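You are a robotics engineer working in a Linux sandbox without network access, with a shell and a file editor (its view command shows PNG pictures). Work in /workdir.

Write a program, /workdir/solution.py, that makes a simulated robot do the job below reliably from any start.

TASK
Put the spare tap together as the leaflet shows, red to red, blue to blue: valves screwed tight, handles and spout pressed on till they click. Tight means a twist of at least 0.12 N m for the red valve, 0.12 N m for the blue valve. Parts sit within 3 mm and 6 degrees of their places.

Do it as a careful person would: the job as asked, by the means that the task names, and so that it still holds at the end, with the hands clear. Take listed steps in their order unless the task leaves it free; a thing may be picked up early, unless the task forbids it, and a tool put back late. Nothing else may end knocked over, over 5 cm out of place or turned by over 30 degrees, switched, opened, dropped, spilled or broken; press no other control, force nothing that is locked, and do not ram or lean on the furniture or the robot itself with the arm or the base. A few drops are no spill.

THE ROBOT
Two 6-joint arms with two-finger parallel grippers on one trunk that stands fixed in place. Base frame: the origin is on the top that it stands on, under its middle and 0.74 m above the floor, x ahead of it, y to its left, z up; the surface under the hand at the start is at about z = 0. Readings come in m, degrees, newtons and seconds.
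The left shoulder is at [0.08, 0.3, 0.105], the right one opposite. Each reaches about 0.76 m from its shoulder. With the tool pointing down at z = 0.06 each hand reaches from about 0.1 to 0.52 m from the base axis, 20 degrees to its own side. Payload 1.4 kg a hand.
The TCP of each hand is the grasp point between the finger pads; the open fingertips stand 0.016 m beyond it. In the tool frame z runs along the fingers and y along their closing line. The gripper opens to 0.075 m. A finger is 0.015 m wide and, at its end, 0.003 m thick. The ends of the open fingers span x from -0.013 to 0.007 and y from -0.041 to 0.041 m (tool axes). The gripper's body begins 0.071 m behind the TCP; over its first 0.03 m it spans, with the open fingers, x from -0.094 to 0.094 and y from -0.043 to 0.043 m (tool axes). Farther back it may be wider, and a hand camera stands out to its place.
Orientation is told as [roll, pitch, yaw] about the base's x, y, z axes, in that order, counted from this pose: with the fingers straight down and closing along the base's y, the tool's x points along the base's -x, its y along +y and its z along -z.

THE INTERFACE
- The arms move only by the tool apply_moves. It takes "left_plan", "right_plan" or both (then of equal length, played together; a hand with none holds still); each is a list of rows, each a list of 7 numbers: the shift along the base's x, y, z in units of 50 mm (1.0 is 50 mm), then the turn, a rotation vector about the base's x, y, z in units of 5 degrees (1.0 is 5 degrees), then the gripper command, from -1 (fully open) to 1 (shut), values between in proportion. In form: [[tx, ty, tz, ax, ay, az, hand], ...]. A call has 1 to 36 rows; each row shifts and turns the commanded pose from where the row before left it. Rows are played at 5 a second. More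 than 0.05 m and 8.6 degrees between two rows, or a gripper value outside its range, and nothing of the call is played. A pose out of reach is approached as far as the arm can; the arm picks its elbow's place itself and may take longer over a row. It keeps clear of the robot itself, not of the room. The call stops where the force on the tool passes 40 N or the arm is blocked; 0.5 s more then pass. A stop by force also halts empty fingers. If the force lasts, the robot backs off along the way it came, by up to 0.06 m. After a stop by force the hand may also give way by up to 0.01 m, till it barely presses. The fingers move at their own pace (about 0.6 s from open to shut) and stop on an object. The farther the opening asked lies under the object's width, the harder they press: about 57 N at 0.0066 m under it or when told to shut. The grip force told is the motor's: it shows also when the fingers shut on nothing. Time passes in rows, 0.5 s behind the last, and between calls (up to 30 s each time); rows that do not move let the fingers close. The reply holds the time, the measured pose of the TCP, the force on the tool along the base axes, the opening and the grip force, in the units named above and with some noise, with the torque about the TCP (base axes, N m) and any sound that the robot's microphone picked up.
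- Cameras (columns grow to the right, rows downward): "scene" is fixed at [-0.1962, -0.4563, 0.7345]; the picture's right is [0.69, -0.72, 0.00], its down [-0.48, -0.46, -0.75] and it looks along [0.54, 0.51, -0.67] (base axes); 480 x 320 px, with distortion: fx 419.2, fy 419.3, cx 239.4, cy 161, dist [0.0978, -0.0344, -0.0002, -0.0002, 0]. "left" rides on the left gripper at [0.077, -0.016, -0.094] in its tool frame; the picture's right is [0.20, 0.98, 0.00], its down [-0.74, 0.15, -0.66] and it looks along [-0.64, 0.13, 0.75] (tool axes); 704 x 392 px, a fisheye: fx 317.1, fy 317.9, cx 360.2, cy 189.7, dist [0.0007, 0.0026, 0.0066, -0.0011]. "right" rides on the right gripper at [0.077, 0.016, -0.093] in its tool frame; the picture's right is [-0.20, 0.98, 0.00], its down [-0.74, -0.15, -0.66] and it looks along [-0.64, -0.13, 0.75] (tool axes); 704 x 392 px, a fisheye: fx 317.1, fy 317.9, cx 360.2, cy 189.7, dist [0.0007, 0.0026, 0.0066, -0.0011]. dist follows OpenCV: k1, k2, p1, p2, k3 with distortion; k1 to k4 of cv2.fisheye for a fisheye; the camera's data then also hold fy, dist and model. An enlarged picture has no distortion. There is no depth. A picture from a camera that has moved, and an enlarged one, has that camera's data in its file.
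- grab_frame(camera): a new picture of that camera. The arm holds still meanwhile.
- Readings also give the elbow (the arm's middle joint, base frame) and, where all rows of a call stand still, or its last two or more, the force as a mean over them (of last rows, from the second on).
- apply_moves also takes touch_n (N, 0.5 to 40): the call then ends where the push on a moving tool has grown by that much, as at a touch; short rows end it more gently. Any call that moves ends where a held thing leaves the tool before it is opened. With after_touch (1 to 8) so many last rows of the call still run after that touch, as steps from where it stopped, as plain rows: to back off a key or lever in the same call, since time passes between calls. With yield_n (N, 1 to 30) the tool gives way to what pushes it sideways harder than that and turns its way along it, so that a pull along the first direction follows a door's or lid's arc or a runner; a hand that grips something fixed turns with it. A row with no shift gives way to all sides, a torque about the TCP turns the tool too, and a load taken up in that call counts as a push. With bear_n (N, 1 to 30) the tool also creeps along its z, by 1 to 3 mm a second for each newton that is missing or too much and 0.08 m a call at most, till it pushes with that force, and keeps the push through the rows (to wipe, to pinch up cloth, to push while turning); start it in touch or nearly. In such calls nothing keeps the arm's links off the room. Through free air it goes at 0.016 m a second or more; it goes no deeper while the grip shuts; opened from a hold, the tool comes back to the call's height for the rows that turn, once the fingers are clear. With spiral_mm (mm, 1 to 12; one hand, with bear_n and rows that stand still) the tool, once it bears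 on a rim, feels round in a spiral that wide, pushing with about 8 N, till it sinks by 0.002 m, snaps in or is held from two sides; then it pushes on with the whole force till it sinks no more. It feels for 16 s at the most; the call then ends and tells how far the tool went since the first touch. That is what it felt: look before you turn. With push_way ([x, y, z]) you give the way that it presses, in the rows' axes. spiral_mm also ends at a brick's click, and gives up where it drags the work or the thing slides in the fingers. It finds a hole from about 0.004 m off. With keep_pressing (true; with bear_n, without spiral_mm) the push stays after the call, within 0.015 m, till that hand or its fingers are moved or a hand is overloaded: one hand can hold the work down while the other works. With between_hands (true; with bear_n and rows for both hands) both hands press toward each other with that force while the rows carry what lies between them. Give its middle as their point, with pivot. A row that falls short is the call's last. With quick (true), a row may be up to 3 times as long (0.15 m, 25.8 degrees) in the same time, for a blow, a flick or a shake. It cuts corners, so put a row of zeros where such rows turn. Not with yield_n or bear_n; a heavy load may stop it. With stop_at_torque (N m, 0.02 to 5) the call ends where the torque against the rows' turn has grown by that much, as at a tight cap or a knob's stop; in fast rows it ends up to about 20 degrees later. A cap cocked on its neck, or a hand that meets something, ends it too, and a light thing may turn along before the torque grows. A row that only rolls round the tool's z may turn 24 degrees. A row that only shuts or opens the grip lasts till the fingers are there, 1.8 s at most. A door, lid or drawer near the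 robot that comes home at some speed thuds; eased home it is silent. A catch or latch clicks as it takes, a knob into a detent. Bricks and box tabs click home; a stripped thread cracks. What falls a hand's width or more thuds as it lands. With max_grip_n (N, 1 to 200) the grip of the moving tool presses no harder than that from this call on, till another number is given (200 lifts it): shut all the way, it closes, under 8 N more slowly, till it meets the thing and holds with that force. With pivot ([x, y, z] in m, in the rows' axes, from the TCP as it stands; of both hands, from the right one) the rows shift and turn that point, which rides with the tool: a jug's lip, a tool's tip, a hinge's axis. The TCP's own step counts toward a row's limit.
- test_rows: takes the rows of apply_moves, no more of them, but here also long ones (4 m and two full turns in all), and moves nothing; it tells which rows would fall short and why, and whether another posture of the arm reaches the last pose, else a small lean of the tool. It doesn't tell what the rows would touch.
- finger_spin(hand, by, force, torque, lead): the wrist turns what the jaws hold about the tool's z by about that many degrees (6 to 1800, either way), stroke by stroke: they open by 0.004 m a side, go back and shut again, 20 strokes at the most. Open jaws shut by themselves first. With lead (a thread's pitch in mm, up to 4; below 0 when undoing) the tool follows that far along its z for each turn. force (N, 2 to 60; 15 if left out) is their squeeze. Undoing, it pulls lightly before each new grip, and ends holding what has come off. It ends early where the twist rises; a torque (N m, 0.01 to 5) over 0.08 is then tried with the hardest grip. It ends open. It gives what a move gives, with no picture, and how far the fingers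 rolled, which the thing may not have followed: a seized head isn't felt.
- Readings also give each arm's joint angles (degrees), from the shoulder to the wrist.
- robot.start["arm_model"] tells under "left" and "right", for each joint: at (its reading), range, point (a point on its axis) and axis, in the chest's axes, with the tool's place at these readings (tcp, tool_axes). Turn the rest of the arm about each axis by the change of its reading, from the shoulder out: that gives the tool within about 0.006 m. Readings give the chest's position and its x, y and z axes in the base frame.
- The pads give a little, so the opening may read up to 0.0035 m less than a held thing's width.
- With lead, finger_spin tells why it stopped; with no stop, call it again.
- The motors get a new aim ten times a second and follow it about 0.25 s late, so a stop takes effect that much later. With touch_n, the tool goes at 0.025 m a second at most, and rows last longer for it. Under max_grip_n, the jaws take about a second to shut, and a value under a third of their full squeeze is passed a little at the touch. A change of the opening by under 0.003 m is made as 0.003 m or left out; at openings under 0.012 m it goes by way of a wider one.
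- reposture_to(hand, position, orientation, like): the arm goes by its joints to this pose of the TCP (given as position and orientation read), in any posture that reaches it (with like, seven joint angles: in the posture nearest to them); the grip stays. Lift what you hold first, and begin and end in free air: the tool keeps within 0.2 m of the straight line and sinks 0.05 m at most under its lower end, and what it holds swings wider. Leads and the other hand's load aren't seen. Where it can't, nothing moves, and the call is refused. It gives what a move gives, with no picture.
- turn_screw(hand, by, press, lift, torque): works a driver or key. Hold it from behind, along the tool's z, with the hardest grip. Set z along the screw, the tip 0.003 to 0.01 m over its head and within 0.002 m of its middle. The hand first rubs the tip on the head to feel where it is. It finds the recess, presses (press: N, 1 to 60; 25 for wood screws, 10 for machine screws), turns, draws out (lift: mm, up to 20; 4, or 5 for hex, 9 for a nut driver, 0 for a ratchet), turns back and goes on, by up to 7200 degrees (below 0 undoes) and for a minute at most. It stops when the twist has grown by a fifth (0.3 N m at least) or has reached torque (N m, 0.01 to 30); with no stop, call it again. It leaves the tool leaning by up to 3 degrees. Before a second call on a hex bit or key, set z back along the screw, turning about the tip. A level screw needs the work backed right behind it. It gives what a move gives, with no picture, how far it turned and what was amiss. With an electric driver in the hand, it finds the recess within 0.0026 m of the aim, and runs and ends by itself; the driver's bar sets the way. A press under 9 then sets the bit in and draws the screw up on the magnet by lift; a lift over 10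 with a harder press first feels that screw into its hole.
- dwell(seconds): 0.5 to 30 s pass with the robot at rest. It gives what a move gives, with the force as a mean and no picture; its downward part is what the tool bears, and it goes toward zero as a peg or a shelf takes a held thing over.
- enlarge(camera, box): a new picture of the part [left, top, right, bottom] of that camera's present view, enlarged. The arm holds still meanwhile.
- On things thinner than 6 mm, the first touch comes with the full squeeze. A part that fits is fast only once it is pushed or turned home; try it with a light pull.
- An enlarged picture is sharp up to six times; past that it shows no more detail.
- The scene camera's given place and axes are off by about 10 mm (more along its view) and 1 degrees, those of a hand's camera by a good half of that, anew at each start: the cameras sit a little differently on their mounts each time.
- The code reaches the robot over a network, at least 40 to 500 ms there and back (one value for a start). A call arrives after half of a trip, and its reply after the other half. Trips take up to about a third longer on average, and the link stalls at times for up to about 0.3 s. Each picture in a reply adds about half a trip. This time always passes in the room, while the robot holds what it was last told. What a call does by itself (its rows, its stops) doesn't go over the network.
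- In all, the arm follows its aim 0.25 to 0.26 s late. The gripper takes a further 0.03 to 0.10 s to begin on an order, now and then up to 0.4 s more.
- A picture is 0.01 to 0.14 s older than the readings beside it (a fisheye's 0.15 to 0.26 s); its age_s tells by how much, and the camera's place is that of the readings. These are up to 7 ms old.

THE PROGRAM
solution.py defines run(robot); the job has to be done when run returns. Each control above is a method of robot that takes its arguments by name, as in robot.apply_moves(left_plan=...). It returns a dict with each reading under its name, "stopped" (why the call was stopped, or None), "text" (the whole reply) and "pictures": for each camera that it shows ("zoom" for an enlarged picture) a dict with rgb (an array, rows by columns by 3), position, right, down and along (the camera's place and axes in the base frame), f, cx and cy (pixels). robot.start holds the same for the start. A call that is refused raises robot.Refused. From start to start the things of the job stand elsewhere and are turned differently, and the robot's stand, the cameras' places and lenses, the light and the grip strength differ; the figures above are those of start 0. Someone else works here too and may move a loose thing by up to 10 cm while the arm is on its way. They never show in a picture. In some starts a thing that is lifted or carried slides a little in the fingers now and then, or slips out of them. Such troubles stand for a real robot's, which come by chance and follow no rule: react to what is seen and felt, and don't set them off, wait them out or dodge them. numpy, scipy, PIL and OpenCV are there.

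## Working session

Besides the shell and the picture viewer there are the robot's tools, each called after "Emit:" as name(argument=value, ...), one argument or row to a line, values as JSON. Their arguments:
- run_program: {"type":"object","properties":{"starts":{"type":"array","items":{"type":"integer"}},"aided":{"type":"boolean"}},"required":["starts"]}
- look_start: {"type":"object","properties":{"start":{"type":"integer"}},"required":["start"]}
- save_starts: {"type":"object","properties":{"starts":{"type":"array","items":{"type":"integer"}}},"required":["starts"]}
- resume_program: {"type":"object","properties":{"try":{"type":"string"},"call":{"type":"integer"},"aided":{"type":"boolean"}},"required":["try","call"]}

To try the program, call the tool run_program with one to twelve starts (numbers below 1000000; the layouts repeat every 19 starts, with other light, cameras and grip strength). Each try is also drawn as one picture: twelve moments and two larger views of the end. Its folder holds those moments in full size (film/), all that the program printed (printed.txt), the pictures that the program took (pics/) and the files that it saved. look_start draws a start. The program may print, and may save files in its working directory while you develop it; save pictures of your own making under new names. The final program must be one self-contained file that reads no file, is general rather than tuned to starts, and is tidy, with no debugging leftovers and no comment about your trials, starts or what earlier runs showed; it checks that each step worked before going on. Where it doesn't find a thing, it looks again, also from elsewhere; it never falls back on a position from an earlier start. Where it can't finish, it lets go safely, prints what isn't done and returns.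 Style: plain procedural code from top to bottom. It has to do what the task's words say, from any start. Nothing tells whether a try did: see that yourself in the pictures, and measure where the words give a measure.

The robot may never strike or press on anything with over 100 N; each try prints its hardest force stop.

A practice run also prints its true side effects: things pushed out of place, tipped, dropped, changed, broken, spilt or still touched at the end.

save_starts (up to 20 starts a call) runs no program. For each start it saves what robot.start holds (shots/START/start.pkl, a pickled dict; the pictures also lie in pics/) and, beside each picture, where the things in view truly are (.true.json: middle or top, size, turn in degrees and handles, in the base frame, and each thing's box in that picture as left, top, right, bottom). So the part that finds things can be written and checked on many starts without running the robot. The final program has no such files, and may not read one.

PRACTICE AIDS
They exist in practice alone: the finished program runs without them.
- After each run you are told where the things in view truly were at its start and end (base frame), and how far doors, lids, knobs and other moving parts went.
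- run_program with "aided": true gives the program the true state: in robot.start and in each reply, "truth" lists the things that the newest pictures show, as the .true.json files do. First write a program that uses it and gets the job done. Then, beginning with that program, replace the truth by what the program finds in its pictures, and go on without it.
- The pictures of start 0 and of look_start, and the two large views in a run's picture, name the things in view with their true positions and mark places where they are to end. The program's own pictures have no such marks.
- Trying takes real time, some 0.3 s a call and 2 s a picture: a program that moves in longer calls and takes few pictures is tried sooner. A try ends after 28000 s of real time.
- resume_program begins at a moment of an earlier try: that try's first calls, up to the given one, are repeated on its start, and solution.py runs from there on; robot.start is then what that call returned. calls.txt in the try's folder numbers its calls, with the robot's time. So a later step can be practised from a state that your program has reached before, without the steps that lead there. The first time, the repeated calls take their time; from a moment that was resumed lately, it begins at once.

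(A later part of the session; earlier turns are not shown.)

```bash
cd /workdir; cat src/g_plan.py
```

```text
# ---------------------------------------------------------------- the parts, and how to hold them

FINGER_OUTLINE = np.array([(7, 0, -25), (7, 0, 0), (6, 0, 16), (-6, 0, 17), (-14, 0, 0), (-34, 0, -25)]) * MM


def leaning(lean, turn=0.0):
    """A tool that points down a part's axis and closes along its y, then leans about y."""
    return about(1, lean * DEG) @ DOWN @ about(2, turn * DEG)


def finger_rim(R):
    t = np.linspace(0, 1, 20)[:, None]
    return np.vstack([a + t * (b - a) for a, b in zip(FINGER_OUTLINE[:-1], FINGER_OUTLINE[1:])]) @ R.T


def grasp_list(rows):
    """Tool frames in a part's frame, with the opening to come with, the width held, a drawback, and whether it can seat the part."""
    return dict(zip(("tool", "opening", "width", "cost", "seats"), map(np.array, zip(*rows))))


def some(grasps, which):
    return {key: column[which] for key, column in grasps.items()}


def joined(*lists):
    return {key: np.concatenate([grasps[key] for grasps in lists]) for key in lists[0]}


def tips_height(tool, opening):
    x, y, z, place = np.moveaxis(tool[..., 2, :], -1, 0)
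    return place + 0.0167 * z - 0.006 * np.abs(x) - (opening / 2 + 0.002) * np.abs(y)


def valve_grasps():
    """On the hexagon, or else, to get a valve out of a corner, on its thread or stem, with one finger brushing it, or end to end."""
    rows, lying = [], on_its_side(0, 0, 0)
    holds = ((0.0203, 1, 0.022, 0.0), (0.0152, -1, 0.019, 0.2), (0.0385, 1, 0.007, 0.4), (0.049, 1, 0.007, 0.6))
    for (edge, way, width, drawback), lean, turn, roll, spare in product(
            holds, (-45, -50, -55, -60, -65, -70, -80, -90, -100, -110, -120, -130), (0, 180), (0, -12, 12, -24, 24), (2, 4, 7, 11)):
        R, opening = leaning(lean, turn), width + 2 * spare * MM
        rim = finger_rim(R)
        for depth in np.arange(0.0095, 0.003, -0.001):
            x = depth - rim[:, 0].max()
            tool = flat(0, 0, roll * DEG) @ frame([x, 0, edge - way * (way * rim[np.abs(rim[:, 0] + x) < 0.012, 2]).min()], R)
            if tips_height(lying @ tool, opening) > 0.0015:
                cost = drawback + abs(roll) / 50 + 2 / spare - 0.18 + (0.0095 - depth) * 60
                rows.append((tool, opening, width, cost, drawback == 0 and lean > -85 and abs(roll) < 20))
                if spare == 4 and lean % 10 == 0:
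                    rows += [(tool @ frame([0, side * (0.0035 + width / 10), 0]), opening, width, cost + 0.9, False) for side in (-1, 1)]
                break
    for lean, turn, shift in product((0, -12, 12, -24, 24), (0, 180), (0, -0.003, 0.003)):
        tool = flat(0, shift, 90 * DEG) @ upright_grasp(lean, 1.5, 9) @ flat(0, 0, turn * DEG)
        rows.append((inv(lying) @ tool, 0.074, 0.062, 0.5 + abs(shift) * 80, False))
    return grasp_list(rows)


def upright_grasp(lean, lowest, middle):
    """From above, the fingertips down to one height and the pads centred on the axis at another."""
    R = leaning(lean)
    rim = finger_rim(R)
    z = lowest * MM - rim[:, 2].min()
    level = rim[np.abs(rim[:, 2] + z - middle * MM) < 0.001, 0]
    return frame([-(level.min() + level.max()) / 2, 0, z], R)


def upright_grasps(turn, lowest, middle, width, openings):
    return grasp_list((flat(0, 0, turn * DEG) @ upright_grasp(lean, lowest, middle), opening, width,
                       (lean / 35) ** 2 + 0.3 * k, True)
                      for lean in (0, -10, 10, -20, 20, -30, 30, -35, 35, -40, 40) for k, opening in enumerate(openings))


def overturned_grasps(turn, lowest, middle, width, openings):
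    """On a shroud or handle that lies upside down."""
    return grasp_list((frame([0, 0, 0.027], about(2, turn * DEG) @ about(1, np.pi)) @ upright_grasp(lean, lowest, middle), opening, width,
                       0.3 * k, False) for lean in (0, -20, 20, -30, 30, -35, 35, -40, 40, -45, 45) for k, opening in enumerate(openings))


def shroud_grasps():
    on_side = grasp_list((frame([0, 0, 0.011], leaning(side * lean)) @ frame([0.002, 0, -0.004]), opening, 0.038, 0.3 * k, False)
                         for lean in range(50, 131, 5) for side in (-1, 1) for k, opening in enumerate((0.066, 0.052)))
    return joined(upright_grasps(0, 4, 9, 0.038, (0.066, 0.052)), on_side, overturned_grasps(0, 8, 17, 0.038, (0.066, 0.052)))


def handle_grasps():
    on_knobs = grasp_list((flat(0, 0, 45 * DEG) @ frame([side * 0.016, 0, 0.0174], leaning(side * lean)) @ frame([0.002, 0, -0.005]),
                           0.064, 0.045, 0.4, False) for lean in range(30, 111, 10) for side in (-1, 1))
    return joined(upright_grasps(45, 11, 19, 0.026, (0.056, 0.044)), on_knobs, overturned_grasps(45, 14.5, 21, 0.024, (0.05, 0.04)))


def spout_grasps():
    """On the rising tube, so that a push goes straight down the spigot, with the camera beside the bow, where it sees the collar;
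    or with the fingertips alone, for a spout that lies on the table."""
    standing = grasp_list((frame([0, 0, z * MM], about(2, side * turn * DEG) @ leaning(lean)) @ frame([0.004, 0, -0.003]),
                           0.046, 0.018, ((lean - 15) / 30) ** 2 + abs(z - 55) / 100 + max(turn - 120, 0) / 60, True)
                          for z, lean, turn, side in product((35, 50, 65, 80), (0, 10, 20, 25, 30, 40), range(70, 151, 10), (-1, 1)))
    lying = grasp_list((frame([0, 0, z * MM], about(2, side * turn * DEG) @ leaning(way * lean)) @ frame([0, 0, -0.0105 - abs(turn - 90) * 1e-4]),
                        0.04, 0.018, 1 + abs(turn - 90) / 100, lean < 70 and way > 0)
                       for z, lean, turn, side, way in product((35, 55, 70, 78), (45, 50, 55, 60, 75, 90, 105, 120), (60, 75, 90, 105, 120),
                                                               (-1, 1), (-1, 1)))
    grasps = joined(standing, lying)
    balls = np.vstack([hand_balls(hand, 0.046) for hand in HANDS])
    X = apply(np.stack([backed(grasps["tool"], d) for d in (0, 0.02, 0.04)], 1), balls[:, :3])
    room = room_to(part_blocks("spout", np.eye(4)), X, balls[:, 3]).min(1)
    return some({**grasps, "cost": grasps["cost"] + np.maximum(1 - room / 0.008, 0)}, room > 0.003)


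def bow_grasps():
    """On the top of the bow of a spout that lies, with the camera over the outlet, from where it sees the collar."""
    return grasp_list((frame([0.05, 0, 0.0828], about(1, along * DEG)) @ frame([-0.05, 0, 0], about(2, side * turn * DEG) @ leaning(lean))
                       @ frame([0, 0, -0.0105 - abs(turn - 90) * 1e-4]), 0.04, 0.018, abs(turn - 90) / 60 + abs(lean - 85) / 60 + abs(along - 95) / 100, False)
                      for along, lean, turn, side in product((60, 75, 90, 105), (70, 80, 90, 100), (70, 80, 90, 100, 110), (-1, 1)))


def turns(step):
    return flat(0, 0, np.arange(0, 360, step) * DEG)


def balls_of(points):
    return np.array(points, float) * MM


def part_blocks(kind, T):
    if kind == "valve":
        return [drum(T, 9.5, 0, 16), drum(T, 13.5, 16, 19), drum(T, 11.5, 19, 37), drum(T, 3.5, 37, 62)]
    if kind == "shroud":
        return [drum(T, 19.5, 0, 27)]
    if kind == "handle":
        return [drum(T, 11.8, 0, 27)] + [rod(*apply(T, np.array([(x, y, 19), (-x, -y, 19)]) * MM), 0.005) for x, y in ((24, 0), (0, 24))]
    line = apply(T, SPOUT_LINE)
    return [rod(a, b, 0.01) for a, b in zip(line[:-1], line[1:])]


SPOUT_LINE = np.array([(0, 0, 0)] + [(50 - 50 * np.cos(a), 0, 83 + 50 * np.sin(a))
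                                     for a in np.linspace(0, np.pi, 7)] + [(100, 0, 74)]) * MM
THREAD, PITCH = 0.006, 0.002
KINDS = {
    "valve": {
        "model": VALVE, "rolls": (0, 20, 40), "grasps": valve_grasps(), "seat": 0.06, "way_in": 0.03, "mouths": (0.016,),
        "pick_turns": turns(360), "seat_turns": turns(10), "radius": 0.03, "rests": ((96, 0), (0, 0)),
        "balls": balls_of([(0, 0, 8, 9), (0, 0, 18, 13), (0, 0, 28, 11), (0, 0, 45, 4), (0, 0, 58, 4)])},
    "shroud": {
        "model": SHROUD, "rolls": (0,), "grasps": shroud_grasps(), "seat": 0.076, "way_in": 0.052, "mouths": (0.046, 0.021),
        "pick_turns": turns(15), "seat_turns": turns(15), "radius": 0.024, "rests": ((0, 0), (95, 0), (180, 0)),
        "releases": ((0, 0, 0), (20, 0, 0.2), (35, 0, 0.5), (88, 0, 1.5), (95, 0, 1.6), (104, 0, 1.9), (180, 0, 3)),
        "balls": balls_of([(x, y, z, 8) for x, y in ((12, 0), (-12, 0), (0, 12), (0, -12)) for z in (7, 20)])},
    "handle": {
        "model": HANDLE, "rolls": (0,), "grasps": handle_grasps(), "seat": 0.1065, "way_in": 0.026, "mouths": (0.0155,),
        "pick_turns": turns(90), "seat_turns": turns(90), "radius": 0.03, "rests": ((0, 0), (55, 45), (168, 45), (180, 0)),
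        "releases": ((0, -45, 0), (18, -45, 0.15), (55, -45, 0.8), (72, -45, 1.0), (84, -45, 1.5), (180, -45, 3)),
        "balls": balls_of([(0, 0, 10, 11)] + [(x, y, 19, 6) for x, y in ((23, 0), (-23, 0), (0, 23), (0, -23))])},
    "spout": {
        "model": SPOUT, "rolls": (0,), "grasps": spout_grasps(), "seat": 0.082, "way_in": 0.032, "mouths": (0.023,),
        "pick_turns": turns(360), "seat_turns": turns(360), "radius": 0.08, "rests": ((90, 90), (90, -90)),
        "balls": np.vstack([np.c_[np.linspace(a, b, 3 + 3 * (a[2] == 0)), [0.011] * (3 + 3 * (a[2] == 0))] for a, b in zip(SPOUT_LINE[:-1], SPOUT_LINE[1:])]
                           + [balls_of([(0, 0, -14, 7)])])},
}


def kind_of(name):
    return name.split()[-1]


def stands(T):
    return T[2, 2] > 0.95


def middle_of(name, T):
    return (T @ MIDDLES[kind_of(name)])[:3, 3]


def lowest_point(kind, T):
    return min(apply(T, outline(KINDS[kind]["model"], apply(inv(T), eye), 0.002)[0])[:, 2].min() for eye in 9 * np.eye(3)[:2])


def resting(kind, tilt, spin):
    """A part that is spun about its axis, then tilted, and touches the table, its middle over the origin."""
    T = frame(R=about(1, tilt * DEG) @ about(2, spin * DEG)) @ inv(MIDDLES[kind])
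    return raised(T, -lowest_point(kind, T))


def post(tap, name):
    """The foot of the post on which a part belongs, turned as the part has to be."""
    return tap @ {"red": flat(0, 0.078), "blue": flat(0, -0.078), "spout": flat(0, 0, np.pi)}[name.split()[0]]


def seat(tap, name):
    return post(tap, name) @ frame([0, 0, KINDS[kind_of(name)]["seat"]])


# The tap's board is fixed in the room: the wall is this far behind it; the sill and the pane are this far to its right, and this high.
BACK_WALL = 0.405
WINDOW = ((0.665, 0.145), (0.785, 2.0))


def scenery(job, without=None):
    """Everything on the table, but for one part."""
    tap = job["tap"]
    blocks = fixtures(job) + [drum(tap, 16, 0, 82), rod(*apply(tap, [(0, -0.07, 0.045), (0, 0.07, 0.045)]), 0.01)]
    blocks += [drum(post(tap, colour), radius, 0, top) for colour in COLOURS for radius, top in ((20, 76), (27, 30))]
    blocks += [drum(np.eye(4), 50, 0, 70), drum(np.eye(4), 25, 0, 900), block(flat(tap[0, 3] + BACK_WALL + 0.5, 0), (0.5, 2, 2))]
    blocks += [block(flat(0, tap[1, 3] - distance - 0.5), (2, 0.5, height)) for distance, height in WINDOW]
    blocks += [block(job["things"]["leaflet"] @ frame([0.075, 0, 0.132], about(1, 30 * DEG)) @ frame([0.05, 0, 0]), (0.052, 0.212, 0.155))]
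    for name, T in job["parts"].items():
        if name != without:
            blocks += part_blocks(kind_of(name), T) + [block(T @ frame([0.05, 0, 0.095]), (0.04, 0, 0.025), 0.0, 0.008)] * (name == "spout")
    return blocks


def other_hand(hand):
    return HANDS[hand == "left"]


def mirrored(hand, degrees):
    """A posture that is given for the right arm."""
    return np.array(degrees) * DEG * ([1] * 6 if hand == "right" else [-1, 1, 1, 1, -1, -1])


PARKED = (-58, -38, 103, 82, 24, 111)


def obstacles(job, hand, without=None, other_posture=None):
    """What one arm has to keep clear of: the scenery and the other arm, parked unless its posture is given."""
    other = other_hand(hand)
    shoulder, elbow, wrist, tool = chain(other, mirrored(other, PARKED) if other_posture is None else other_posture)
    return scenery(job, without) + [
        drum(frame(arm_base(other)), 50, 0, 70), rod(shoulder, elbow, 0.055), rod(elbow, wrist, 0.055),
        rod(wrist, tool[:3, 3], 0.07), rod(*apply(tool, [(-0.07, 0, -0.09), (0.085, 0, -0.1)]), 0.055)]


def ease(arm, tools, gaps, blocks):
    """How well a hand gets through each sequence of tool frames: up to 2, and -9 where it doesn't."""
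    q = motor_posture(arm, tools)
    room = joint_room(q).min(-1)
    ok = (room > 1 * DEG) & (np.abs(np.diff(q, axis=-2)).max((-1, -2), initial=0) < 40 * DEG)
    score, gaps = np.full(room.shape, -9.0), np.broadcast_to(gaps, room.shape)
    for gap in np.unique(gaps[ok]):
        these = ok & (gaps == gap)
        clear = np.concatenate([clearance(arm, chunk, hand_balls(arm["hand"], gap), blocks, True).min(-1)
                                for chunk in np.array_split(q[these], these.sum() // 200 + 1)])
        roomy = 1.5 * np.sqrt(np.clip(clear / 0.01, 0, 1)) + 0.5 * np.minimum(room[these] / (8 * DEG), 1)
        score[these] = np.where(clear > -0.004, roomy + 700 * np.minimum(clear, 0), -9)
    return score


STAND_OFF, LIFT = 0.04, 0.03


def pick_ease(arm, grasps, poses, blocks, floor=0.0):
    """For each pose of a part and each grasp: how well it can be taken or put down, the fingertips staying above a floor."""
    tools = poses[:, None] @ grasps["tool"]
    ways = np.stack([backed(tools, STAND_OFF), backed(tools, 0.018), tools, raised(tools, LIFT - 0.004)], -3)
    return np.where(tips_height(tools, grasps["opening"]) > floor, ease(arm, ways, grasps["opening"], blocks), -9)


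def seat_ease(arm, kind, grasps, poses, blocks):
    way_in = KINDS[kind]["way_in"]
    tools = raised(poses[:, None] @ grasps["tool"], THREAD * (kind == "valve"))
    down = np.stack([raised(tools, way_in), raised(tools, way_in / 2), tools], -3)
    away = np.stack([tools, backed(tools, 0.015), backed(tools, 0.03)], -3)
    return np.minimum(ease(arm, down, grasps["width"], blocks), ease(arm, away, grasps["width"] + 0.016, blocks) + 0.3)


def best_transfer(arm, kind, grasps, pose, ends, blocks, end_ease):
    """The best grasp, with the poses of the part at which it begins and ends; grasps like those that failed count less."""
    starts = pose @ (turns(30) if kind == "valve" and stands(pose) else KINDS[kind]["pick_turns"])
    pick = pick_ease(arm, grasps, starts, blocks, lowest_point(kind, pose) - 0.004 * (kind == "valve"))
    for failed in arm["failed"]:
        change = inv(failed) @ starts[:, None] @ grasps["tool"]
        pick -= 0.6 * (norm(change[..., :3, 3], axis=-1) < 0.012) * (np.trace(change[..., :3, :3], axis1=-2, axis2=-1) > 2.85)
    shortlist = np.argsort(grasps["cost"] - pick.max(0))[:250]
    shortlist = shortlist[pick.max(0)[shortlist] > -9]
    if not len(shortlist) or not len(ends):
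        return {"score": -9}
    pick, grasps = pick[:, None, shortlist], some(grasps, shortlist)
    put = end_ease(grasps)
    score = 0.6 * np.minimum(pick, put) + 0.2 * (pick + put) - grasps["cost"]
    i, j, g = np.unravel_index(score.argmax(), score.shape)
    return {**some(grasps, g), "score": score.max(), "hand": arm["hand"], "start": starts[i], "end": ends[j]}


def plan_seating(job, name, seats):
    """The best hand and grasp to bring a part from where it is to one of these poses on the tap."""
    kind, plans = kind_of(name), []
    for arm in job["arms"].values():
        blocks = obstacles(job, arm["hand"], name)
        plans.append(best_transfer(arm, kind, seating_grasps(kind), job["parts"][name], seats, blocks,
                                   lambda grasps: seat_ease(arm, kind, grasps, seats, blocks) - turn_to_go(job, name, seats)[:, None]))
    return {**max(plans, key=lambda plan: plan["score"]), "to_seat": True}


def turn_to_go(job, name, seats):
    """The drawback of standing the spout in its socket so that it has yet to be turned."""
    return (name == "spout") * np.abs(yaw_of(inv(seat(job["tap"], name)) @ seats)) / 4


def seating_grasps(kind):
    grasps = some(KINDS[kind]["grasps"], KINDS[kind]["grasps"]["seats"])
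    return {**grasps, "cost": grasps["cost"] + (kind == "valve") * np.abs(grasps["tool"][:, 2, 2] + 0.55)}


def releases(kind, pose, spots):
    """Poses at which to let a part go, and their drawbacks: one that has toppled is turned up as far as the hand can lean, just over a spot."""
    if "releases" not in KINDS[kind] or stands(pose):
        return spots, np.zeros(len(spots))
    ways = [(raised(resting(kind, side * tilt, spin), height), cost + 45 * height)
            for (tilt, spin, cost), side, height in product(KINDS[kind]["releases"], (-1, 1), (0, 0.005, 0.012, 0.025))]
    return np.concatenate([spots @ T for T, _ in ways]), np.repeat([cost for _, cost in ways], len(spots))


def plan_relay(job, name, seats, choice):
    """The best hand and choice of grasp to bring a part to a free spot from which it can be seated."""
    kind, spots, plans, onward = kind_of(name), free_spots(job, name), [], []
    blocks = {hand: obstacles(job, hand, name) for hand in HANDS}
    for hand, arm in job["arms"].items():
        grasps = seating_grasps(kind)
        tools = spots[0] @ grasps["tool"]
        grasps = some(grasps, (tips_height(tools, grasps["opening"]) > 0) & (tools[:, 2, 2] < -0.5))
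        grasps = some(grasps, np.argsort(grasps["cost"])[:400 // len(seats)])
        onward.append((np.minimum(pick_ease(arm, grasps, spots, blocks[hand]), seat_ease(arm, kind, grasps, seats, blocks[hand]).max(0))
                       - grasps["cost"]).max(1))
    onward = np.max(onward, 0)
    spots = spots[onward > max(onward.max(initial=0) - 0.4, -3)]
    spots, costs = releases(kind, job["parts"][name], spots[::len(spots) // 40 + 1])
    for hand, arm in job["arms"].items():
        plans.append(best_transfer(arm, kind, choice, job["parts"][name], spots, blocks[hand],
                                   lambda grasps: pick_ease(arm, grasps, spots, blocks[hand]) - costs[:, None]))
    plan = max(plans, key=lambda plan: plan["score"])
    return {**plan, "score": min(plan["score"], onward.max(initial=-9)) - 0.5, "to_seat": False}


def sticks_in(holder, spout):
    """Whether a spout is in its holder, as one that stands lower than the tap has to be."""
    return stands(spout) and spout[2, 3] < 0.05 or holder is not None and any(
        apart(T, spout) < 0.035 and angle_between(T[:3, 2], spout[:3, 2]) < 15 * DEG for T in flipped(holder) @ SPOUT_HOLE)


def props_holder(job, name):
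    return name == "spout" and not stands(job["parts"][name]) and sticks_in(job["things"].get("holder"), job["parts"][name])


def seats_for(job, name):
    """The poses that a part may be given on the tap; a spout that is picked off the table is first stood in its socket anyhow."""
    fallen = name == "spout" and not stands(job["parts"][name])
    return seat(job["tap"], name) @ (turns(20) if fallen else KINDS[kind_of(name)]["seat_turns"])


def plan_transfer(job, name):
    """Chooses hand and grasp to bring a part to its seat or, where none does that well, to a better spot first."""
    seats = seats_for(job, name)
    plan = plan_relay(job, name, seats, bow_grasps()) if props_holder(job, name) else plan_seating(job, name, seats)
    if plan["score"] < 0.8 and plan["to_seat"]:
        plan = max(plan, plan_relay(job, name, seats, KINDS[kind_of(name)]["grasps"]), key=lambda plan: plan["score"])
    if plan["score"] < -6:
        raise Trouble(f"no hand can get at the {name}")
    return plan


def free_spots(job, name):
    """Poses in which a part can be put down on open table; for a spout that stands, turned otherwise in its hole."""
    kind, T = kind_of(name), job["parts"][name]
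    if name == "spout" and stands(T):
        spots = T @ flat(0, 0, np.outer((-1, 1), np.arange(0, 101, 10)) * DEG)
        free = room_to(scenery(job, name), apply(spots, SPOUT_LINE[3:]), 0.014) > 0.008
        free[:, 0] = True
        return spots[np.minimum.accumulate(free, 1)]
    x, y = (v.ravel() for v in np.meshgrid(np.arange(0.12, 0.45, 0.04), np.arange(-0.48, 0.49, 0.04)))
    blocks = scenery(job, name) + [drum(frame(arm_base(hand)), 95, 0, 100) for hand in HANDS]
    room = room_to(blocks, np.c_[x, y, 0 * x + 0.015][:, None], 0.0)
    free = (room >= min(max(0.055, KINDS[kind]["radius"] + 0.015), np.sort(room)[-8])) & (np.abs(y - job["tap"][1, 3]) < 0.45)
    rest = {"valve": on_its_side(0, 0, 0), "spout": resting("spout", 90, 90 * np.sign(T[2, 1]))}.get(kind, np.eye(4))
    return flat(x[free, None], y[free, None], np.arange(0, 360, 30) * DEG).reshape(-1, 4, 4) @ rest


SPARE_TURN = 30 * DEG


def plan_strokes(job, name):
    """Chooses a hand, its grasp on a valve in its post at the start of a stroke, the stroke's angle and a way to come by."""
    yaws, plans = np.arange(360, 0, -10) * DEG, []
    place = seat(job["tap"], name)
    for arm, lean in product(job["arms"].values(), (0, -15, 15, -30, 30)):
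        blocks = obstacles(job, arm["hand"], name)
        grasps = flat(0, 0, yaws) @ upright_grasp(lean, 21.5, 28)
        turning = ease(arm, np.stack([place @ grasps, raised(place, THREAD) @ grasps], 1), 0.04, blocks)
        for way in np.array([(0, 0, -50), (-35, 0, -10), (35, 0, -10)]) * MM:
            tools = np.stack([raised(place, THREAD) @ grasps @ frame(way * t) for t in (1, 0.5)], 1)
            coming = ease(arm, tools, 0.05, blocks)
            for span in (120, 60):
                worst = np.min([np.roll(turning, -k) for k in range(span // 10 + 4)] + [coming], 0)
                score = worst + span / 200 - abs(lean) / 60 - 0.03 * np.abs(motor_posture(arm, place @ grasps)[:, 5] + span * DEG / 2)
                k = score.argmax()
                plans.append({"score": score[k], "hand": arm["hand"], "tool": grasps[k], "span": span * DEG, "way": way})
    plan = max(plans, key=lambda plan: plan["score"])
    if plan["score"] < -3:
        raise Trouble(f"no hand has room to turn the {name}")
    return plan


def as_held(arm):
    return grasp_list([(inv(arm["held"]), arm["gap"] + 0.016, arm["gap"], 0.0, True)])


def handiest(arm, poses, score):
    """Of the poses of a held part with a good score, one that is near the arm's present posture."""
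    if not len(poses) or score.max() < -3:
        raise Trouble(f"the {arm['load']} can't be put there as it is held")
    return poses[np.argmax(score - 0.1 * np.abs(motor_posture(arm, poses @ inv(arm["held"])) - arm["q"]).max(1))]
```

```bash
cd /workdir; cat dev/t50.py dev/odd.py dev/util.py dev/env.py dev/hooks.py dev/exp6.py dev/exp11.py; cat src/e_calib.py | sed -n 1,60p
```

```text
# shroud finder ranks over all cached surveys
exec(open('dev/odd.py').read())
def one(tag,job,cams,truth):
    job['things']=th={}; job['parts']={}; job.setdefault('on_tap',set()); job.setdefault('fallen',set())
    for a in job['arms'].values(): a['load']=None
    th['leaflet']=find_leaflet(cams)
    for c in cams: mark_taken(job,c)
    note_holder(job,cams); T=find_board(job,cams,FILTER_BLOCK)
    if T is not None: th['kit']=flat(*T[:2,3],wrap(yaw_of(T),np.pi))
    for k in('valve','handle'):
        for f in agreed(job,cams,k):
            job['parts'].setdefault(f['colour']+' '+k,f['T'])
    F=agreed(job,cams,'shroud'); S=job['parts'].get('spout')
    sp=[t['centre'] for t in truth if t['name']=='swan spout']
    print(tag,' '.join(('*' if any(norm(f['T'][:2,3]-t['centre'][:2])<.025 for t in truth if t['name']=='valve shroud') else '')+'%.2f'%f['score'] for f in F[:6]),'| spout',round(norm(apply(S,[.048,0,.063])-sp[0])*1e3) if sp and S is not None else None,'holder',stands(th['holder']) if 'holder' in th else None,flush=True)
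dbg=lambda *a:None
sh=lambda *P:[{'name':'valve shroud','centre':np.array(p)} for p in P]
for s in sys.argv[1:]:
    if s=='39': job,cams,_,_=odd('040_start39'); one(s,job,cams,sh((.142,.243),(.229,.424)))
    elif s in('22','41'): job,cams,_,_=odd('035_start'+s); one(s,job,cams,sh((.192,.127),(.111,-.036)))
    else: one(s,*survey(int(s)))
exec(open('dev/env.py').read())
def odd(run):
    job,cams,near,truth=pickle.load(open(f'/workdir/runs/{run}/odd.pkl','rb'))
    for c in cams+[c for n in near for c in n[1:]]:
        prepare(c,c['cast']); aim_camera(job,c); mark_taken(job,c)
    return job,cams,near,truth
RUNS=sorted(d.split('/')[-2] for d in glob.glob('/workdir/runs/*/odd.pkl'))
def bright(im): return np.clip(im[:,:,::-1]*(110/max(np.median(im),40))**.6,0,255).astype(np.uint8)
def tile(ims,cols):
    ims=ims+[ims[0]*0]*(-len(ims)%cols); cv2.imwrite('/workdir/v/a.jpg',np.vstack([np.hstack(ims[i:i+cols]) for i in range(0,len(ims),cols)]))
import pickle,glob,sys,time,json
sys.path.insert(0,'/workdir/dev')
from sheet import sheet
np.set_printoptions(precision=2,suppress=True,linewidth=200,legacy="1.25")
def show(*a): pass
dbg=print
SC=np.array([1e3]*3+[1/DEG]*3)
def draw(cam,items,scale=1,gain=1,mask=False):
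    im=cam['rgb'][:,:,::-1].astype(float)*gain
    if mask: im[cam['hidden']]=im[cam['hidden']]*.6+[60,0,0]
    im=cv2.resize(np.clip(im,0,255).astype(np.uint8),None,fx=scale,fy=scale,interpolation=cv2.INTER_CUBIC)
    for model,T in items:
        X,D=edges_in(cam,model,T,3)
        for u in (project(cam,apply(T,X))+.5)*scale-.5: cv2.circle(im,(int(round(u[0])),int(round(u[1]))),0 if scale<3 else 1,(0,255,0),-1)
    return im
def read_tool(r,h): return frame(r[h+'_position'],Rotation.from_euler('xyz',r[h+'_orientation'],degrees=True).as_matrix()@DOWN)
def views(path):
    out=[]; hist={h:[] for h in HANDS}
    for n,k,r in pickle.load(open(path+'/log.pkl','rb')):
        if 'left_position' in r:
            R=r
            for h in HANDS: hist[h].append(inverse(h,read_tool(r,h)))
        if n in('grab_frame','enlarge') and k['camera']!='scene':
            h=k['camera']; c=prepare(camera_of(list(r['pictures'].values())[0])); c.update(hand=h,tool=read_tool(R,h),gap=R[h+'_finger_gap'],hist=list(hist[h]),truth=r.get('truth')); out.append(c)
    return out
def refine(data,fn,G,spread,sigmas=(3,2,1.5,1,1,1),px=3):
    G=dict(G); G0=dict(G); keys=list(spread); groups=[]
    for d in data:
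        if not any(d['g'] is g for g in groups): groups.append(d['g'])
    N=len(keys)+6*len(groups)
    for sigma in sigmas:
      for it in range(2):
        H=np.zeros((N,N)); b=np.zeros(N); q=[]
        for d in data:
            c=d['c']; T=d['g']['T']; o=len(keys)+6*[g is d['g'] for g in groups].index(True)
            eye=apply(inv(T),c['T'][:3,3]); step=px*d.get('k',1)*norm(eye)/c['f'][0]; m=fn(G)
            X,D=outline(m,eye,step); ok=shows(c,project(c,apply(T,X)))&in_sight(m,X,eye)
            uv,n=with_normals(c,T,X[ok],D[ok]); e,w=nearest_edges(c,uv,n,sigma*d.get('k',1)); q.append(w.mean())
            J=np.zeros((len(uv),N))
            for i,k in enumerate(keys):
                X2,_=outline(fn({**G,k:G[k]+1e-4}),eye,step)
                if len(X2)==len(X): J[:,i]=((project(c,apply(T,X2[ok]))-uv)*n).sum(1)/1e-4
            J[:,o:o+6]=(((project(c,apply(T@NUDGES,X[ok]))-uv)*n).sum(-1)/1e-5).T
            w=w*d.get('w',1)/(sigma*d.get('k',1))**2; H+=J.T@(J*w[:,None]); b+=J.T@(w*e)
        P=1/np.r_[[spread[k] for k in keys],np.concatenate([g['spread'] for g in groups])]**2
        x0=np.r_[[G[k]-G0[k] for k in keys],np.concatenate([untwist(inv(g['T0'])@g['T']) for g in groups])]
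        x=np.linalg.solve(H+np.diag(P),b-P*x0)
        for i,k in enumerate(keys): G[k]+=x[i]
        for j,g in enumerate(groups): g['T']=g['T']@twist(x[len(keys)+6*j:][:6])
    sd=np.sqrt(np.diag(np.linalg.inv(H+np.diag(P))))
    print('quality',np.round(np.mean(q),2),'dict('+', '.join(f'{k}={G[k]:.2f}' for k in G)+')'); print('unsure',{k:round(float(sd[i]),2) for i,k in enumerate(keys) if sd[i]>.25})
    return G
SURVEYS={int(d.split('start')[1]):d for d in sorted(glob.glob('/workdir/runs/008_*')+glob.glob('/workdir/runs/009_*')+glob.glob('/workdir/runs/010_*'))}
def truths(path):
    out=[]
    for n,k,r in pickle.load(open(path+'/log.pkl','rb')):
        for t in r.get('truth') or []:
            if not any(o['name']==t['name'] and norm(np.subtract(o['centre'],t['centre']))<.01 for o in out): out.append(t)
    return out
def offline(path,n=8):
    L=pickle.load(open(path+'/log.pkl','rb')); st=L[0][2]
    job={'arms':{h:dict(hand=h,errors=USUAL_ERRORS.copy(),sightings=[],mount=inv(read_tool(st,h))@camera_of(st['pictures'][h])['T']) for h in HANDS}}
    cams=views(path)[:n]
    for c in cams:
        c['q']=c['hist'][-1]; c['slack']=np.clip((c['hist'][-1]-c['hist'][-2])/(.3*DEG),-1,1)
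    for h in HANDS:
        a=job['arms'][h]; a['mount']=camera_mount(h,[{**c,'T':a['mount']} for c in cams if c['hand']==h])
    for c in cams: aim_camera(job,c)
    return job,cams
def survey(s):
    job,cams,tr=pickle.load(open(f'/workdir/v/survey{s}.pkl','rb'))
    for c in cams: aim_camera(job,prepare(c))
    return job,cams,tr
def crop(im,uv,r,size):
    M=np.array([[size/2/r,0,size/2-uv[0]*size/2/r],[0,size/2/r,size/2-uv[1]*size/2/r]])
    return cv2.warpAffine(im,M,(size,size),flags=cv2.INTER_CUBIC)
def fits_of(run):
    job,fits=pickle.load(open(f'/workdir/runs/{run}/dev.pkl','rb'))
    for f in fits:
        c=f['cam']; prepare(c,c['cast']); c['hidden']=c['blind']|hand_mask(c,c['tool'],c['gap']); f['run']=run
    return job,fits
import glob
for f in sorted(glob.glob('/workdir/src/*.py'))+['/workdir/dev/util.py']: exec(compile(open(f).read(),f,'exec'))
# ---- development hooks
import pickle,time,os
np.set_printoptions(precision=2,suppress=True,linewidth=200)
SC=np.array([1e3]*3+[1/DEG]*3); DEV={'n':0,'k':0,'cams':[],'t':0,'states':{}}
_call=call
def call(job,control,**a):
    DEV['job']=job
    r=_call(job,control,**a); DEV['n']+=1; DEV['t']=r.get('time',DEV['t']); DEV['last']=r
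    if r.get('truth'): DEV['truth']=r['truth']
    if control not in('grab_frame','enlarge'):
        txt=' '.join(l for l in r['text'].split('\n') if 'stops so far' not in l and not l.startswith(('left_','right_','chest','time','left joints allow','right joints allow'))).replace('; the commanded pose is now the measured one','')
        if txt.strip() or 'bear_n' in a:
            h=a.get('hand') or ('left' if 'left_plan' in a else 'right')
            dbg('   #%d %s %s F %s gap %s | %s'%(DEV['n'],h,{k:v for k,v in a.items() if not k.endswith('_plan') and k!='push_way'},r.get(h+'_wrist_force'),r.get(h+'_finger_gap'),txt[:400]))
    return r
LOG=open('log.txt','w') if __name__!='solution' else None
_print=print
def dbg(*a):
    _print(*a,file=LOG,flush=True) if LOG else _print(*a)
def print(*a):
    _print('#%d'%DEV['n'],*a); LOG and dbg('!!',*a)
np.set_printoptions(legacy='1.25')
def model_name(m):
    return next((n for n in('TAP','VALVE','SHROUD','HANDLE','SPOUT','HOLDER') if globals()[n] is m),'other').lower()
def show(cam,model,T,quality,T0,axes):
    im=cam['rgb'][:,:,::-1].copy(); n=model_name(model)
    im=np.clip(im*(110/max(np.median(im),40))**.6,0,255).astype(np.uint8)
    X,D=edges_in(cam,model,T,4)
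    for u in project(cam,apply(T,X)): cv2.circle(im,(int(round(u[0])),int(round(u[1]))),0,(0,255,0),-1)
    DEV['k']+=1; cv2.imwrite('d%03d_%03d_%s.jpg'%(DEV['k'],DEV['n'],n),im,[cv2.IMWRITE_JPEG_QUALITY,93])
    dbg('   d%03d fit %s q=%.2f n=%d moved'%(DEV['k'],n,quality if np.ndim(quality)==0 else -1,len(X)),(untwist(inv(axes)@T@inv(T0)@axes)*SC).round(1))
    DEV['cams'].append(dict(name=n,k=DEV['k'],T=T,T0=T0,axes=axes,q=quality,cam={k:cam[k] for k in('rgb','f','c','fisheye','dist','hand','q','slack','gap','T','tool','cast','screen') if k in cam}))
def mark(job,tag,**extra):
    """saves the state so that resume_program can go on from here"""
    dbg('== mark',tag,'call',DEV['n'],'t',DEV['t'])
    pickle.dump(({k:v for k,v in job.items() if k!='robot'},extra,DEV['n']),open('state_%s.pkl'%tag,'wb'))
def restore(robot,blob):
    import base64,zlib
    job,extra,n=pickle.loads(zlib.decompress(base64.b64decode(blob))); job['robot']=robot; DEV['n']=n; note_readings(job,robot.start); DEV['job']=job
    return job,extra
def dev_save():
    job=DEV['job']; pickle.dump(({k:v for k,v in job.items() if k!='robot'},DEV['cams'][-150:]),open('dev.pkl','wb'))
_run=run
def run(robot):
    try: _run(robot)
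    finally: dev_save()
def truly(name):
    return next(((np.round(np.array(t['centre'])*1e3).tolist(),t['yaw'],t['tilt']) for t in DEV.get('truth',[]) if t['name']==name),None)


def run(robot):
    if 'BLOB' in globals():
        job,x=restore(robot,BLOB); job.setdefault('fallen',set())
        for a in job['arms'].values(): a.setdefault('failed',[])
    else:
        job=new_job(robot); survey(job); job['done']=[]
        dbg({k:(T[:3,3]*1e3).round() for k,T in job['parts'].items()})
    for name in ORDER:
        if name not in job['done']:
            mark(job,name.replace(' ','_'))
            if not fit_part(job,name): print('NOT DONE',name); break
            job['done'].append(name)
    clear_hands(job)
    print('DONE',len(job['done']))


def toss(job,name,tilt,rng,on_board=False):
    kind=kind_of(name); locate(job,name); plans=[]; p0=middle_of(name,job['parts'][name])
    for z in (.05,.07,.1,.14):
        spots=free_spots(job,'red shroud'); d=norm(spots[:,:2,3]-p0[:2],axis=1); spots=spots[d<=max(.13,np.sort(d)[60])]; spots=spots[rng.choice(len(spots),40)]
        if on_board: spots=job['tap']@flat(rng.choice([-.035,.035],40),rng.uniform(-.05,.05,40),rng.uniform(0,6.3,40),.03)
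        spots=raised(spots,z+.04*(kind=='spout'))@frame(R=about(0 if kind=='spout' else 1,tilt*DEG)@about(2,-45*DEG*(kind=='handle')))@inv(MIDDLES[kind])
        for hand,arm in job['arms'].items():
            blocks=obstacles(job,hand,name)
            plans.append(best_transfer(arm,kind,KINDS[kind]['grasps'],job['parts'][name],spots,blocks,lambda g:ease(arm,(spots[:,None]@g['tool'])[...,None,:,:],g['opening'],blocks)))
        plan=max(plans,key=lambda p:p['score'])
        if plan['score']>-.5: break
    dbg('toss',name,tilt,z,plan['score'])
    if plan['score']<-3: return
    arm=grip(job,name,plan)
    if name=='spout': draw_out(job,arm)
    lift(job,arm,LIFT)
    travel(job,arm,motor_posture(arm,plan['end']@plan['tool']))
    set_opening(job,arm,OPEN); note_slip(job,arm); print('tossed',name,tilt,on_board)
    glide(job,arm,raised(backed(tool_of(arm),.03),.03))
def run(robot):
    if 'BLOB' in globals():
        job,x=restore(robot,BLOB); todo=x['todo']; skip=True
    else:
        job=new_job(robot); survey(job); skip=False
        rng=np.random.default_rng(int(abs(job['tap'][1,3])*1e5)); t=[(95,150),(150,60),(60,150),(150,95)][rng.integers(4)]
        todo=[('spout',rng.choice([-60,60])),('red valve',20),('red shroud',t[0]),('red handle',rng.choice([65,150,150,110])),('blue shroud',t[1])]
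    rng=np.random.default_rng(int(abs(job['tap'][1,3])*1e5)+len(todo))
    for k,(name,tilt) in enumerate(todo):
        try:
            if not skip: toss(job,name,tilt,rng,on_board=name!='spout' and rng.random()<(.6 if 'valve' in name else .25))
        except Trouble as e: print('toss',name,e)
        skip=False
        mark(job,'tossed_'+name.replace(' ','_'),todo=todo[k:])
        print(name,'fitted' if fit_part(job,name) else 'NOT FITTED')
    clear_hands(job)
# ---------------------------------------------------------------- where the hands truly are

# An arm's errors: joint zeros (6), sag per N m (4), play in the joints (1), seat of the hand (6).
USUAL_ERRORS = np.r_[[0] * 6, 0.11, 0.22, 0.3, 0.0, 0.1, [0] * 6] * DEG
ERROR_SPREAD = np.r_[np.array([1, 1, 1.5, 2, 1.5, 1.5, 0.04, 0.12, 0.3, 0.5, 0.12]) * DEG, [1.2 * MM] * 3, [0.4 * DEG] * 3]
SIGHTING_NOISE = np.diag(np.r_[[0.8 * MM] * 3, [0.15 * DEG] * 3] ** 2)


def weight_torques(hand, q):
    """Roughly what the arm's own weight puts on its shoulder, elbow, wrist pitch and wrist sway."""
    shoulder, elbow, wrist, T = chain(hand, q)
    sway = T[..., :3, 3] - T[..., :3, :3] @ WRIST_TO_TCP
    grip = T[..., :3, 3] + T[..., :3, :3] @ [-0.03, 0, -0.11]
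    masses = [((shoulder + elbow) / 2, 1.2), ((elbow + wrist) / 2, 1.0), ((wrist + sway) / 2, 0.45), (grip, 1.0)]
    plane = about(2, q[..., 0]) @ about(1, q[..., 1:4].sum(-1) - np.pi)
    joints = [(shoulder, plane[..., 1]), (elbow, plane[..., 1]), (wrist, plane[..., 1]), (sway, plane[..., 0])]
    return np.stack([sum((np.cross(at - point, -9.8 * mass * UP) * axis).sum(-1) for at, mass in masses[k:])
                     for k, (point, axis) in enumerate(joints)], -1)


def deflection(hand, errors, q, slack):
    sag = np.zeros(q.shape)
    sag[..., 1:5] = errors[6:10] * weight_torques(hand, q)
    return errors[:6] + sag - errors[10] * slack


def true_tool(hand, errors, q, slack):
    return forward(hand, q + deflection(hand, errors, q, slack)) @ twist(errors[11:])


def motor_posture(arm, T):
    """What the motors have to read for the hand to be truly at T, play left aside."""
    q = inverse(arm["hand"], T @ inv(twist(arm["errors"][11:])))
    guess = q - deflection(arm["hand"], arm["errors"], q, 0)
    return q - deflection(arm["hand"], arm["errors"], guess, 0)


def camera_mount(hand, cams):
    """The camera's true seat on the hand, from the open fingers in pictures whose poses are in the tool frame."""
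    model = finger_edges(hand, OPEN)
    X, D = edges_in(cams[0], model, np.eye(4), 7)
    n = with_normals(cams[0], np.eye(4), X, D)[1]
    steps = np.arange(-24, 24.1, 1.2) * MM
    shifts = np.stack(np.meshgrid(steps, steps, steps), -1).reshape(-1, 3)
    shifts = shifts[norm(shifts, axis=1) < 0.03]
    uv = project(cams[0], X + shifts[:, None])
    score = np.mean([edge_scores(cam, uv, n, 1.5).mean(1) for cam in cams], 0) - 100 * (shifts ** 2).sum(1)
    T = frame(shifts[score.argmax()])
    T = fit(cams, model, T, [0.01] * 3 + [0.4 * DEG] * 3, (3, 2, 1.5, 1.1), prior=np.eye(4))[0]
    return inv(T) @ cams[0]["T"]


def note_sighting(job, cam, T, H):
    arm = job["arms"][cam["hand"]]
    weight = np.linalg.cholesky(inv(inv(0.3 * H + np.eye(6)) + SIGHTING_NOISE)).T
    arm["sightings"].append((cam["q"], cam["slack"], inv(T) @ cam["tool"], weight))


def calibrate(job):
    """Finds the tap's place and both arms' errors that explain all sightings of the tap."""
```

```bash
cd /workdir; cat dev/ed.py; sed -n 60,134p src/e_calib.py; sed -n 95,217p src/d_arm.py; ls runs | tail -22
```

```text
def sub(path,*pairs):
    p='/workdir/src/'+path; s=open(p).read()
    for a,b in zip(pairs[::2],pairs[1::2]):
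        assert s.count(a)==1,(s.count(a),a); s=s.replace(a,b)
    open(p,'w').write(s)
    """Finds the tap's place and both arms' errors that explain all sightings of the tap."""
    arms, n = list(job["arms"].values()), len(USUAL_ERRORS)
    seen = [[np.array(column) for column in zip(*arm["sightings"])] for arm in arms]

    def misfits(x):
        out = [x[3:]]
        for arm, sightings, scaled in zip(arms, seen, x[3:].reshape(2, n)):
            if sightings:
                q, slack, tool_from_tap, weight = sightings
                tool = true_tool(arm["hand"], USUAL_ERRORS + scaled * ERROR_SPREAD, q, slack)
                misfit = weight @ untwist(tool_from_tap @ inv(tool) @ flat(*x[:3]))[..., None]
                out.append((misfit / (1 + (misfit ** 2).sum(1, keepdims=True) / 20) ** 0.4).ravel())
        return np.concatenate(out)

    x = np.r_[job["tap"][:2, 3], yaw_of(job["tap"]), np.ravel([(a["errors"] - USUAL_ERRORS) / ERROR_SPREAD for a in arms])]
    x = least_squares(misfits, x, x_scale=np.r_[0.01, 0.01, 0.02, np.ones(2 * n)], max_nfev=25, ftol=1e-4).x
    change, job["tap"] = flat(*x[:3]) @ inv(job["tap"]), flat(*x[:3])
    for poses in (job["parts"], job["things"]):
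        poses.update({name: change @ T for name, T in poses.items()})
    for arm, scaled in zip(arms, x[3:].reshape(2, n)):
        arm["errors"] = USUAL_ERRORS + scaled * ERROR_SPREAD


def aim_camera(job, cam):
    """Sets a picture's pose by the best present knowledge of its arm."""
    arm = job["arms"][cam["hand"]]
    cam["tool"] = true_tool(cam["hand"], arm["errors"], cam["q"], cam["slack"])
    cam["T"] = cam["tool"] @ arm["mount"]
    cam["hidden"] = cam["blind"] | hand_mask(cam, cam["tool"], cam["gap"])
    return cam


def stands_level(T, within=0.04):
    return abs(T[2, 3]) < within and angle_between(T[:3, 2], UP) < within * 4


def in_view(cam, model, T):
    """The share of a shape's edges that lie in the picture."""
    X = outline(model, apply(inv(T), cam["T"][:3, 3]), 0.004)[0]
    return shows(cam, project(cam, apply(T, X))).mean()


def red_to_the_left(cam, T):
    """The tap's pose, turned so that the post with the red band is on its y axis."""
    band = 0.0202 * about(2, np.arange(0, 360, 10) * DEG)[..., 0] + [0, 0, 0.065]
    redness = [sample(tint(cam, "red") - tint(cam, "blue"), project(cam, apply(T, band + [0, y, 0]))).sum() for y in (0.078, -0.078)]
    return T if redness[0] >= redness[1] else T @ flat(0, 0, np.pi)


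def find_tap(job, cams):
    """Finds the tap in the pictures and calibrates the arms by it."""
    tried = []
    for cam in cams:
        for T in boards(cam, TAP_BOARD[:2], TAP_BOARD[2], 3):
            if in_view(cam, TAP, T) > 0.6:
                T, quality, _ = fit_anyhow(cam, TAP, T)
                if stands_level(T):
                    tried.append((quality, red_to_the_left(cam, T)))
    if not tried or max(quality for quality, _ in tried) < 0.5:
        raise Trouble("the tap isn't in sight")
    quality, T = max(tried, key=lambda found: found[0])
    job["tap"] = flat(*T[:2, 3], yaw_of(T))
    for reach, share in ((50, 0.9), (24, 0.8)):
        for arm in job["arms"].values():
            arm["sightings"] = []
        for cam in cams:
            if in_view(cam, TAP, job["tap"]) > 0.4:
                T, found, H = fit_anyhow(cam, TAP, job["tap"], reach)
                if found > share * min(quality, 0.65):
                    note_sighting(job, cam, T, H)
        calibrate(job)
        for cam in cams:
            aim_camera(job, cam)


    """An obstacle: a box, rounded about its z and padded all over; with no half width it is a cylinder."""
    return inv(T), np.array(half, float), round_by, padding, T[:3, 3], norm(half) + round_by + padding


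def drum(T, radius, bottom, top):
    return block(T @ frame([0, 0, (bottom + top) / 2 * MM]), (0, 0, (top - bottom) / 2 * MM), radius * MM)


def rod(a, b, radius):
    return block(frame((a + b) / 2, swing(UP, b - a + 1e-6)), (0, 0, norm(b - a) / 2), 0.0, radius)


def room_to(blocks, X, radii):
    """The smallest distance from balls to the obstacles, for each leading index of X; 0.1 stands for far."""
    room = np.full(X.shape[:-2], 0.1)
    low, high = X.reshape(-1, 3).min(0), X.reshape(-1, 3).max(0)
    for to_local, half, round_by, padding, centre, size in blocks:
        if norm(centre - np.clip(centre, low, high)) > size + 0.08:
            continue
        d = np.abs(X @ to_local[:3, :3].T + to_local[:3, 3]) - half
        x, y, z = d[..., 0], d[..., 1], d[..., 2]
        r = np.sqrt(np.maximum(x, 0) ** 2 + np.maximum(y, 0) ** 2) + np.minimum(np.maximum(x, y), 0) - round_by
        d = np.sqrt(np.maximum(r, 0) ** 2 + np.maximum(z, 0) ** 2) + np.minimum(np.maximum(r, z), 0)
        room = np.minimum(room, (d - radii).min(-1) - padding)
    return room


def clearance(arm, q, balls, blocks, at_table=False):
    """How far a hand and its arm are from the obstacles and the table; at_table lets the fingers come down to it."""
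    hand = arm["hand"]
    shoulder, elbow, wrist, T = chain(hand, q + deflection(hand, arm["errors"], q, 0))
    X = apply(T @ twist(arm["errors"][11:]), balls[:, :3])
    links, radii = link_balls(shoulder, elbow, wrist, T)
    room = np.minimum(room_to(blocks, X, balls[:, 3]), room_to(blocks, links[..., 2:, :], radii[2:]))
    room = np.minimum(room, links[..., -1, 2] - radii[-1])
    far = balls[:, 2] < -0.035
    heights = X[..., 2] - balls[:, 3]
    room = np.minimum(room, heights[..., far].min(-1) if at_table else 0.55 * heights.min(-1))
    big = balls[:, 3] > 0.012
    own = np.concatenate([links[..., :7, :], shoulder[..., None, :] * [1, 1, 0.4]], -2)
    gaps = norm(X[..., big, None, :] - own[..., None, :, :], axis=-1) - balls[big, 3, None] - np.r_[0.062, radii[1:7], 0.062]
    gaps = gaps.min((-1, -2))
    return np.minimum(room, np.where(gaps > 0.01, 1.0, gaps - 0.002))


def between(q0, q1, step=3 * DEG):
    return np.linspace(q0, q1, int(np.abs(q1 - q0).max() / step) + 2)


CHANCE = np.random.default_rng(0)


def find_path(arm, q0, q1, balls, blocks, margin=0.025):
    """Postures to pass through from q0 to q1: straight if that is clear, else by two growing trees."""
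    hand, ends = arm["hand"], np.array([q0, q1])
    places = forward(hand, ends)[:, :3, 3]
    at_ends = clearance(arm, ends, balls, blocks)
    at_ends = np.minimum(0.75 * at_ends, at_ends - 0.002)

    def clear(a, b):
        q = between(a, b)
        away = norm(forward(hand, q)[:, None, :3, 3] - places, axis=-1)
        return (clearance(arm, q, balls, blocks) > np.minimum((at_ends + 0.12 * away).min(1), margin)).all()

    if clear(q0, q1):
        return [q0, q1]
    trees = [[[q0]], [[q1]]]
    for tree, T in zip(trees, forward(hand, ends)):
        for q in inverse(hand, np.array([way(T, distance) for way in (raised, backed) for distance in (0.04, 0.1)])):
            if joint_room(q) > 0 and clear(tree[0][0], q):
                tree.append(tree[0] + [q])
    for trial in range(700):
        spread = min(0.15 + trial / 400, 0.8) * np.array([0.6, 1, 1, 1.2, 1, 1])
        aim = q0 + (q1 - q0) * CHANCE.random() + CHANCE.normal(size=6) * spread - np.array([0, 0.7, 0.5, 0, 0, 0]) * spread
        aim = within_limits(aim)
        reached = []
        for tree in trees:
            branch = min(tree, key=lambda b: norm(b[-1] - aim))
            for part in (1, 0.3, 0.1):
                q = branch[-1] + (aim - branch[-1]) * part
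                if clear(branch[-1], q):
                    tree.append(branch + [q])
                    if part == 1:
                        reached.append(tree[-1])
                    break
        if len(reached) == 2:
            return shortened(hand, reached[0] + reached[1][-2::-1], clear)
    raise Trouble(f"no clear way for the {hand} arm")


def shortened(hand, path, clear):
    """Cuts a path's corners and pulls it taut, as far as it stays clear."""
    def length(q):
        return norm(np.diff(q, axis=0), axis=1).sum() + 8 * norm(np.diff(forward(hand, q)[:, :3, 3], axis=0), axis=1).sum()

    short = [path[0]]
    while len(path) > 1:
        k = next(k for k in range(len(path) - 1, 0, -1) if k == 1 or clear(path[0], path[k]))
        short += [(path[0] + path[k]) / 2, path[k]]
        path = path[k:]
    for k in CHANCE.integers(1, len(short) - 1, 600):
        a, old, b = short[k - 1:k + 2]
        new = within_limits(old + ((a + b) / 2 - old) * CHANCE.random() + CHANCE.normal(size=6) * 0.1 * CHANCE.random())
        if length(np.array([a, new, b])) < length(np.array([a, old, b])) - 0.002 and clear(a, new) and clear(new, b):
            short[k] = new
    return short


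def rows_through(frames, grip, pace):
    """Rows for apply_moves that lead through a close sequence of tool frames; pace is a share of the top speed, for all steps or each."""
    cost = np.array([max(norm(b[:3, 3] - a[:3, 3]) / 0.045, norm(rvec(b[:3, :3] @ a[:3, :3].T)) / (8.2 * DEG)) + 1e-6
                     for a, b in zip(frames[:-1], frames[1:])]) / pace
    total = np.r_[0, np.cumsum(cost)]
    rows, last = [], frames[0]
    for s in np.linspace(0, total[-1], int(np.ceil(total[-1])) + 1)[1:]:
        k = min(np.searchsorted(total, s), len(cost)) - 1
        a, b, t = frames[k], frames[k + 1], (s - total[k]) / cost[k]
        T = frame(a[:3, 3] + t * (b[:3, 3] - a[:3, 3]), rot(t * rvec(b[:3, :3] @ a[:3, :3].T)) @ a[:3, :3])
        rows.append([*((T[:3, 3] - last[:3, 3]) / 0.05), *(rvec(T[:3, :3] @ last[:3, :3].T) / (5 * DEG)), grip])
        last = T
    return [[float(v) for v in row] for row in rows]


029_start35
029_start36
029_start37
030_start37
031_start22
032_start12
032_start16
032_start7
032_start8
033_start38
033_start39
034_start3
035_start22
035_start3
035_start41
036_start22
037_start22
038_start22
039_start3
039_start39
039_start41
040_start39
```

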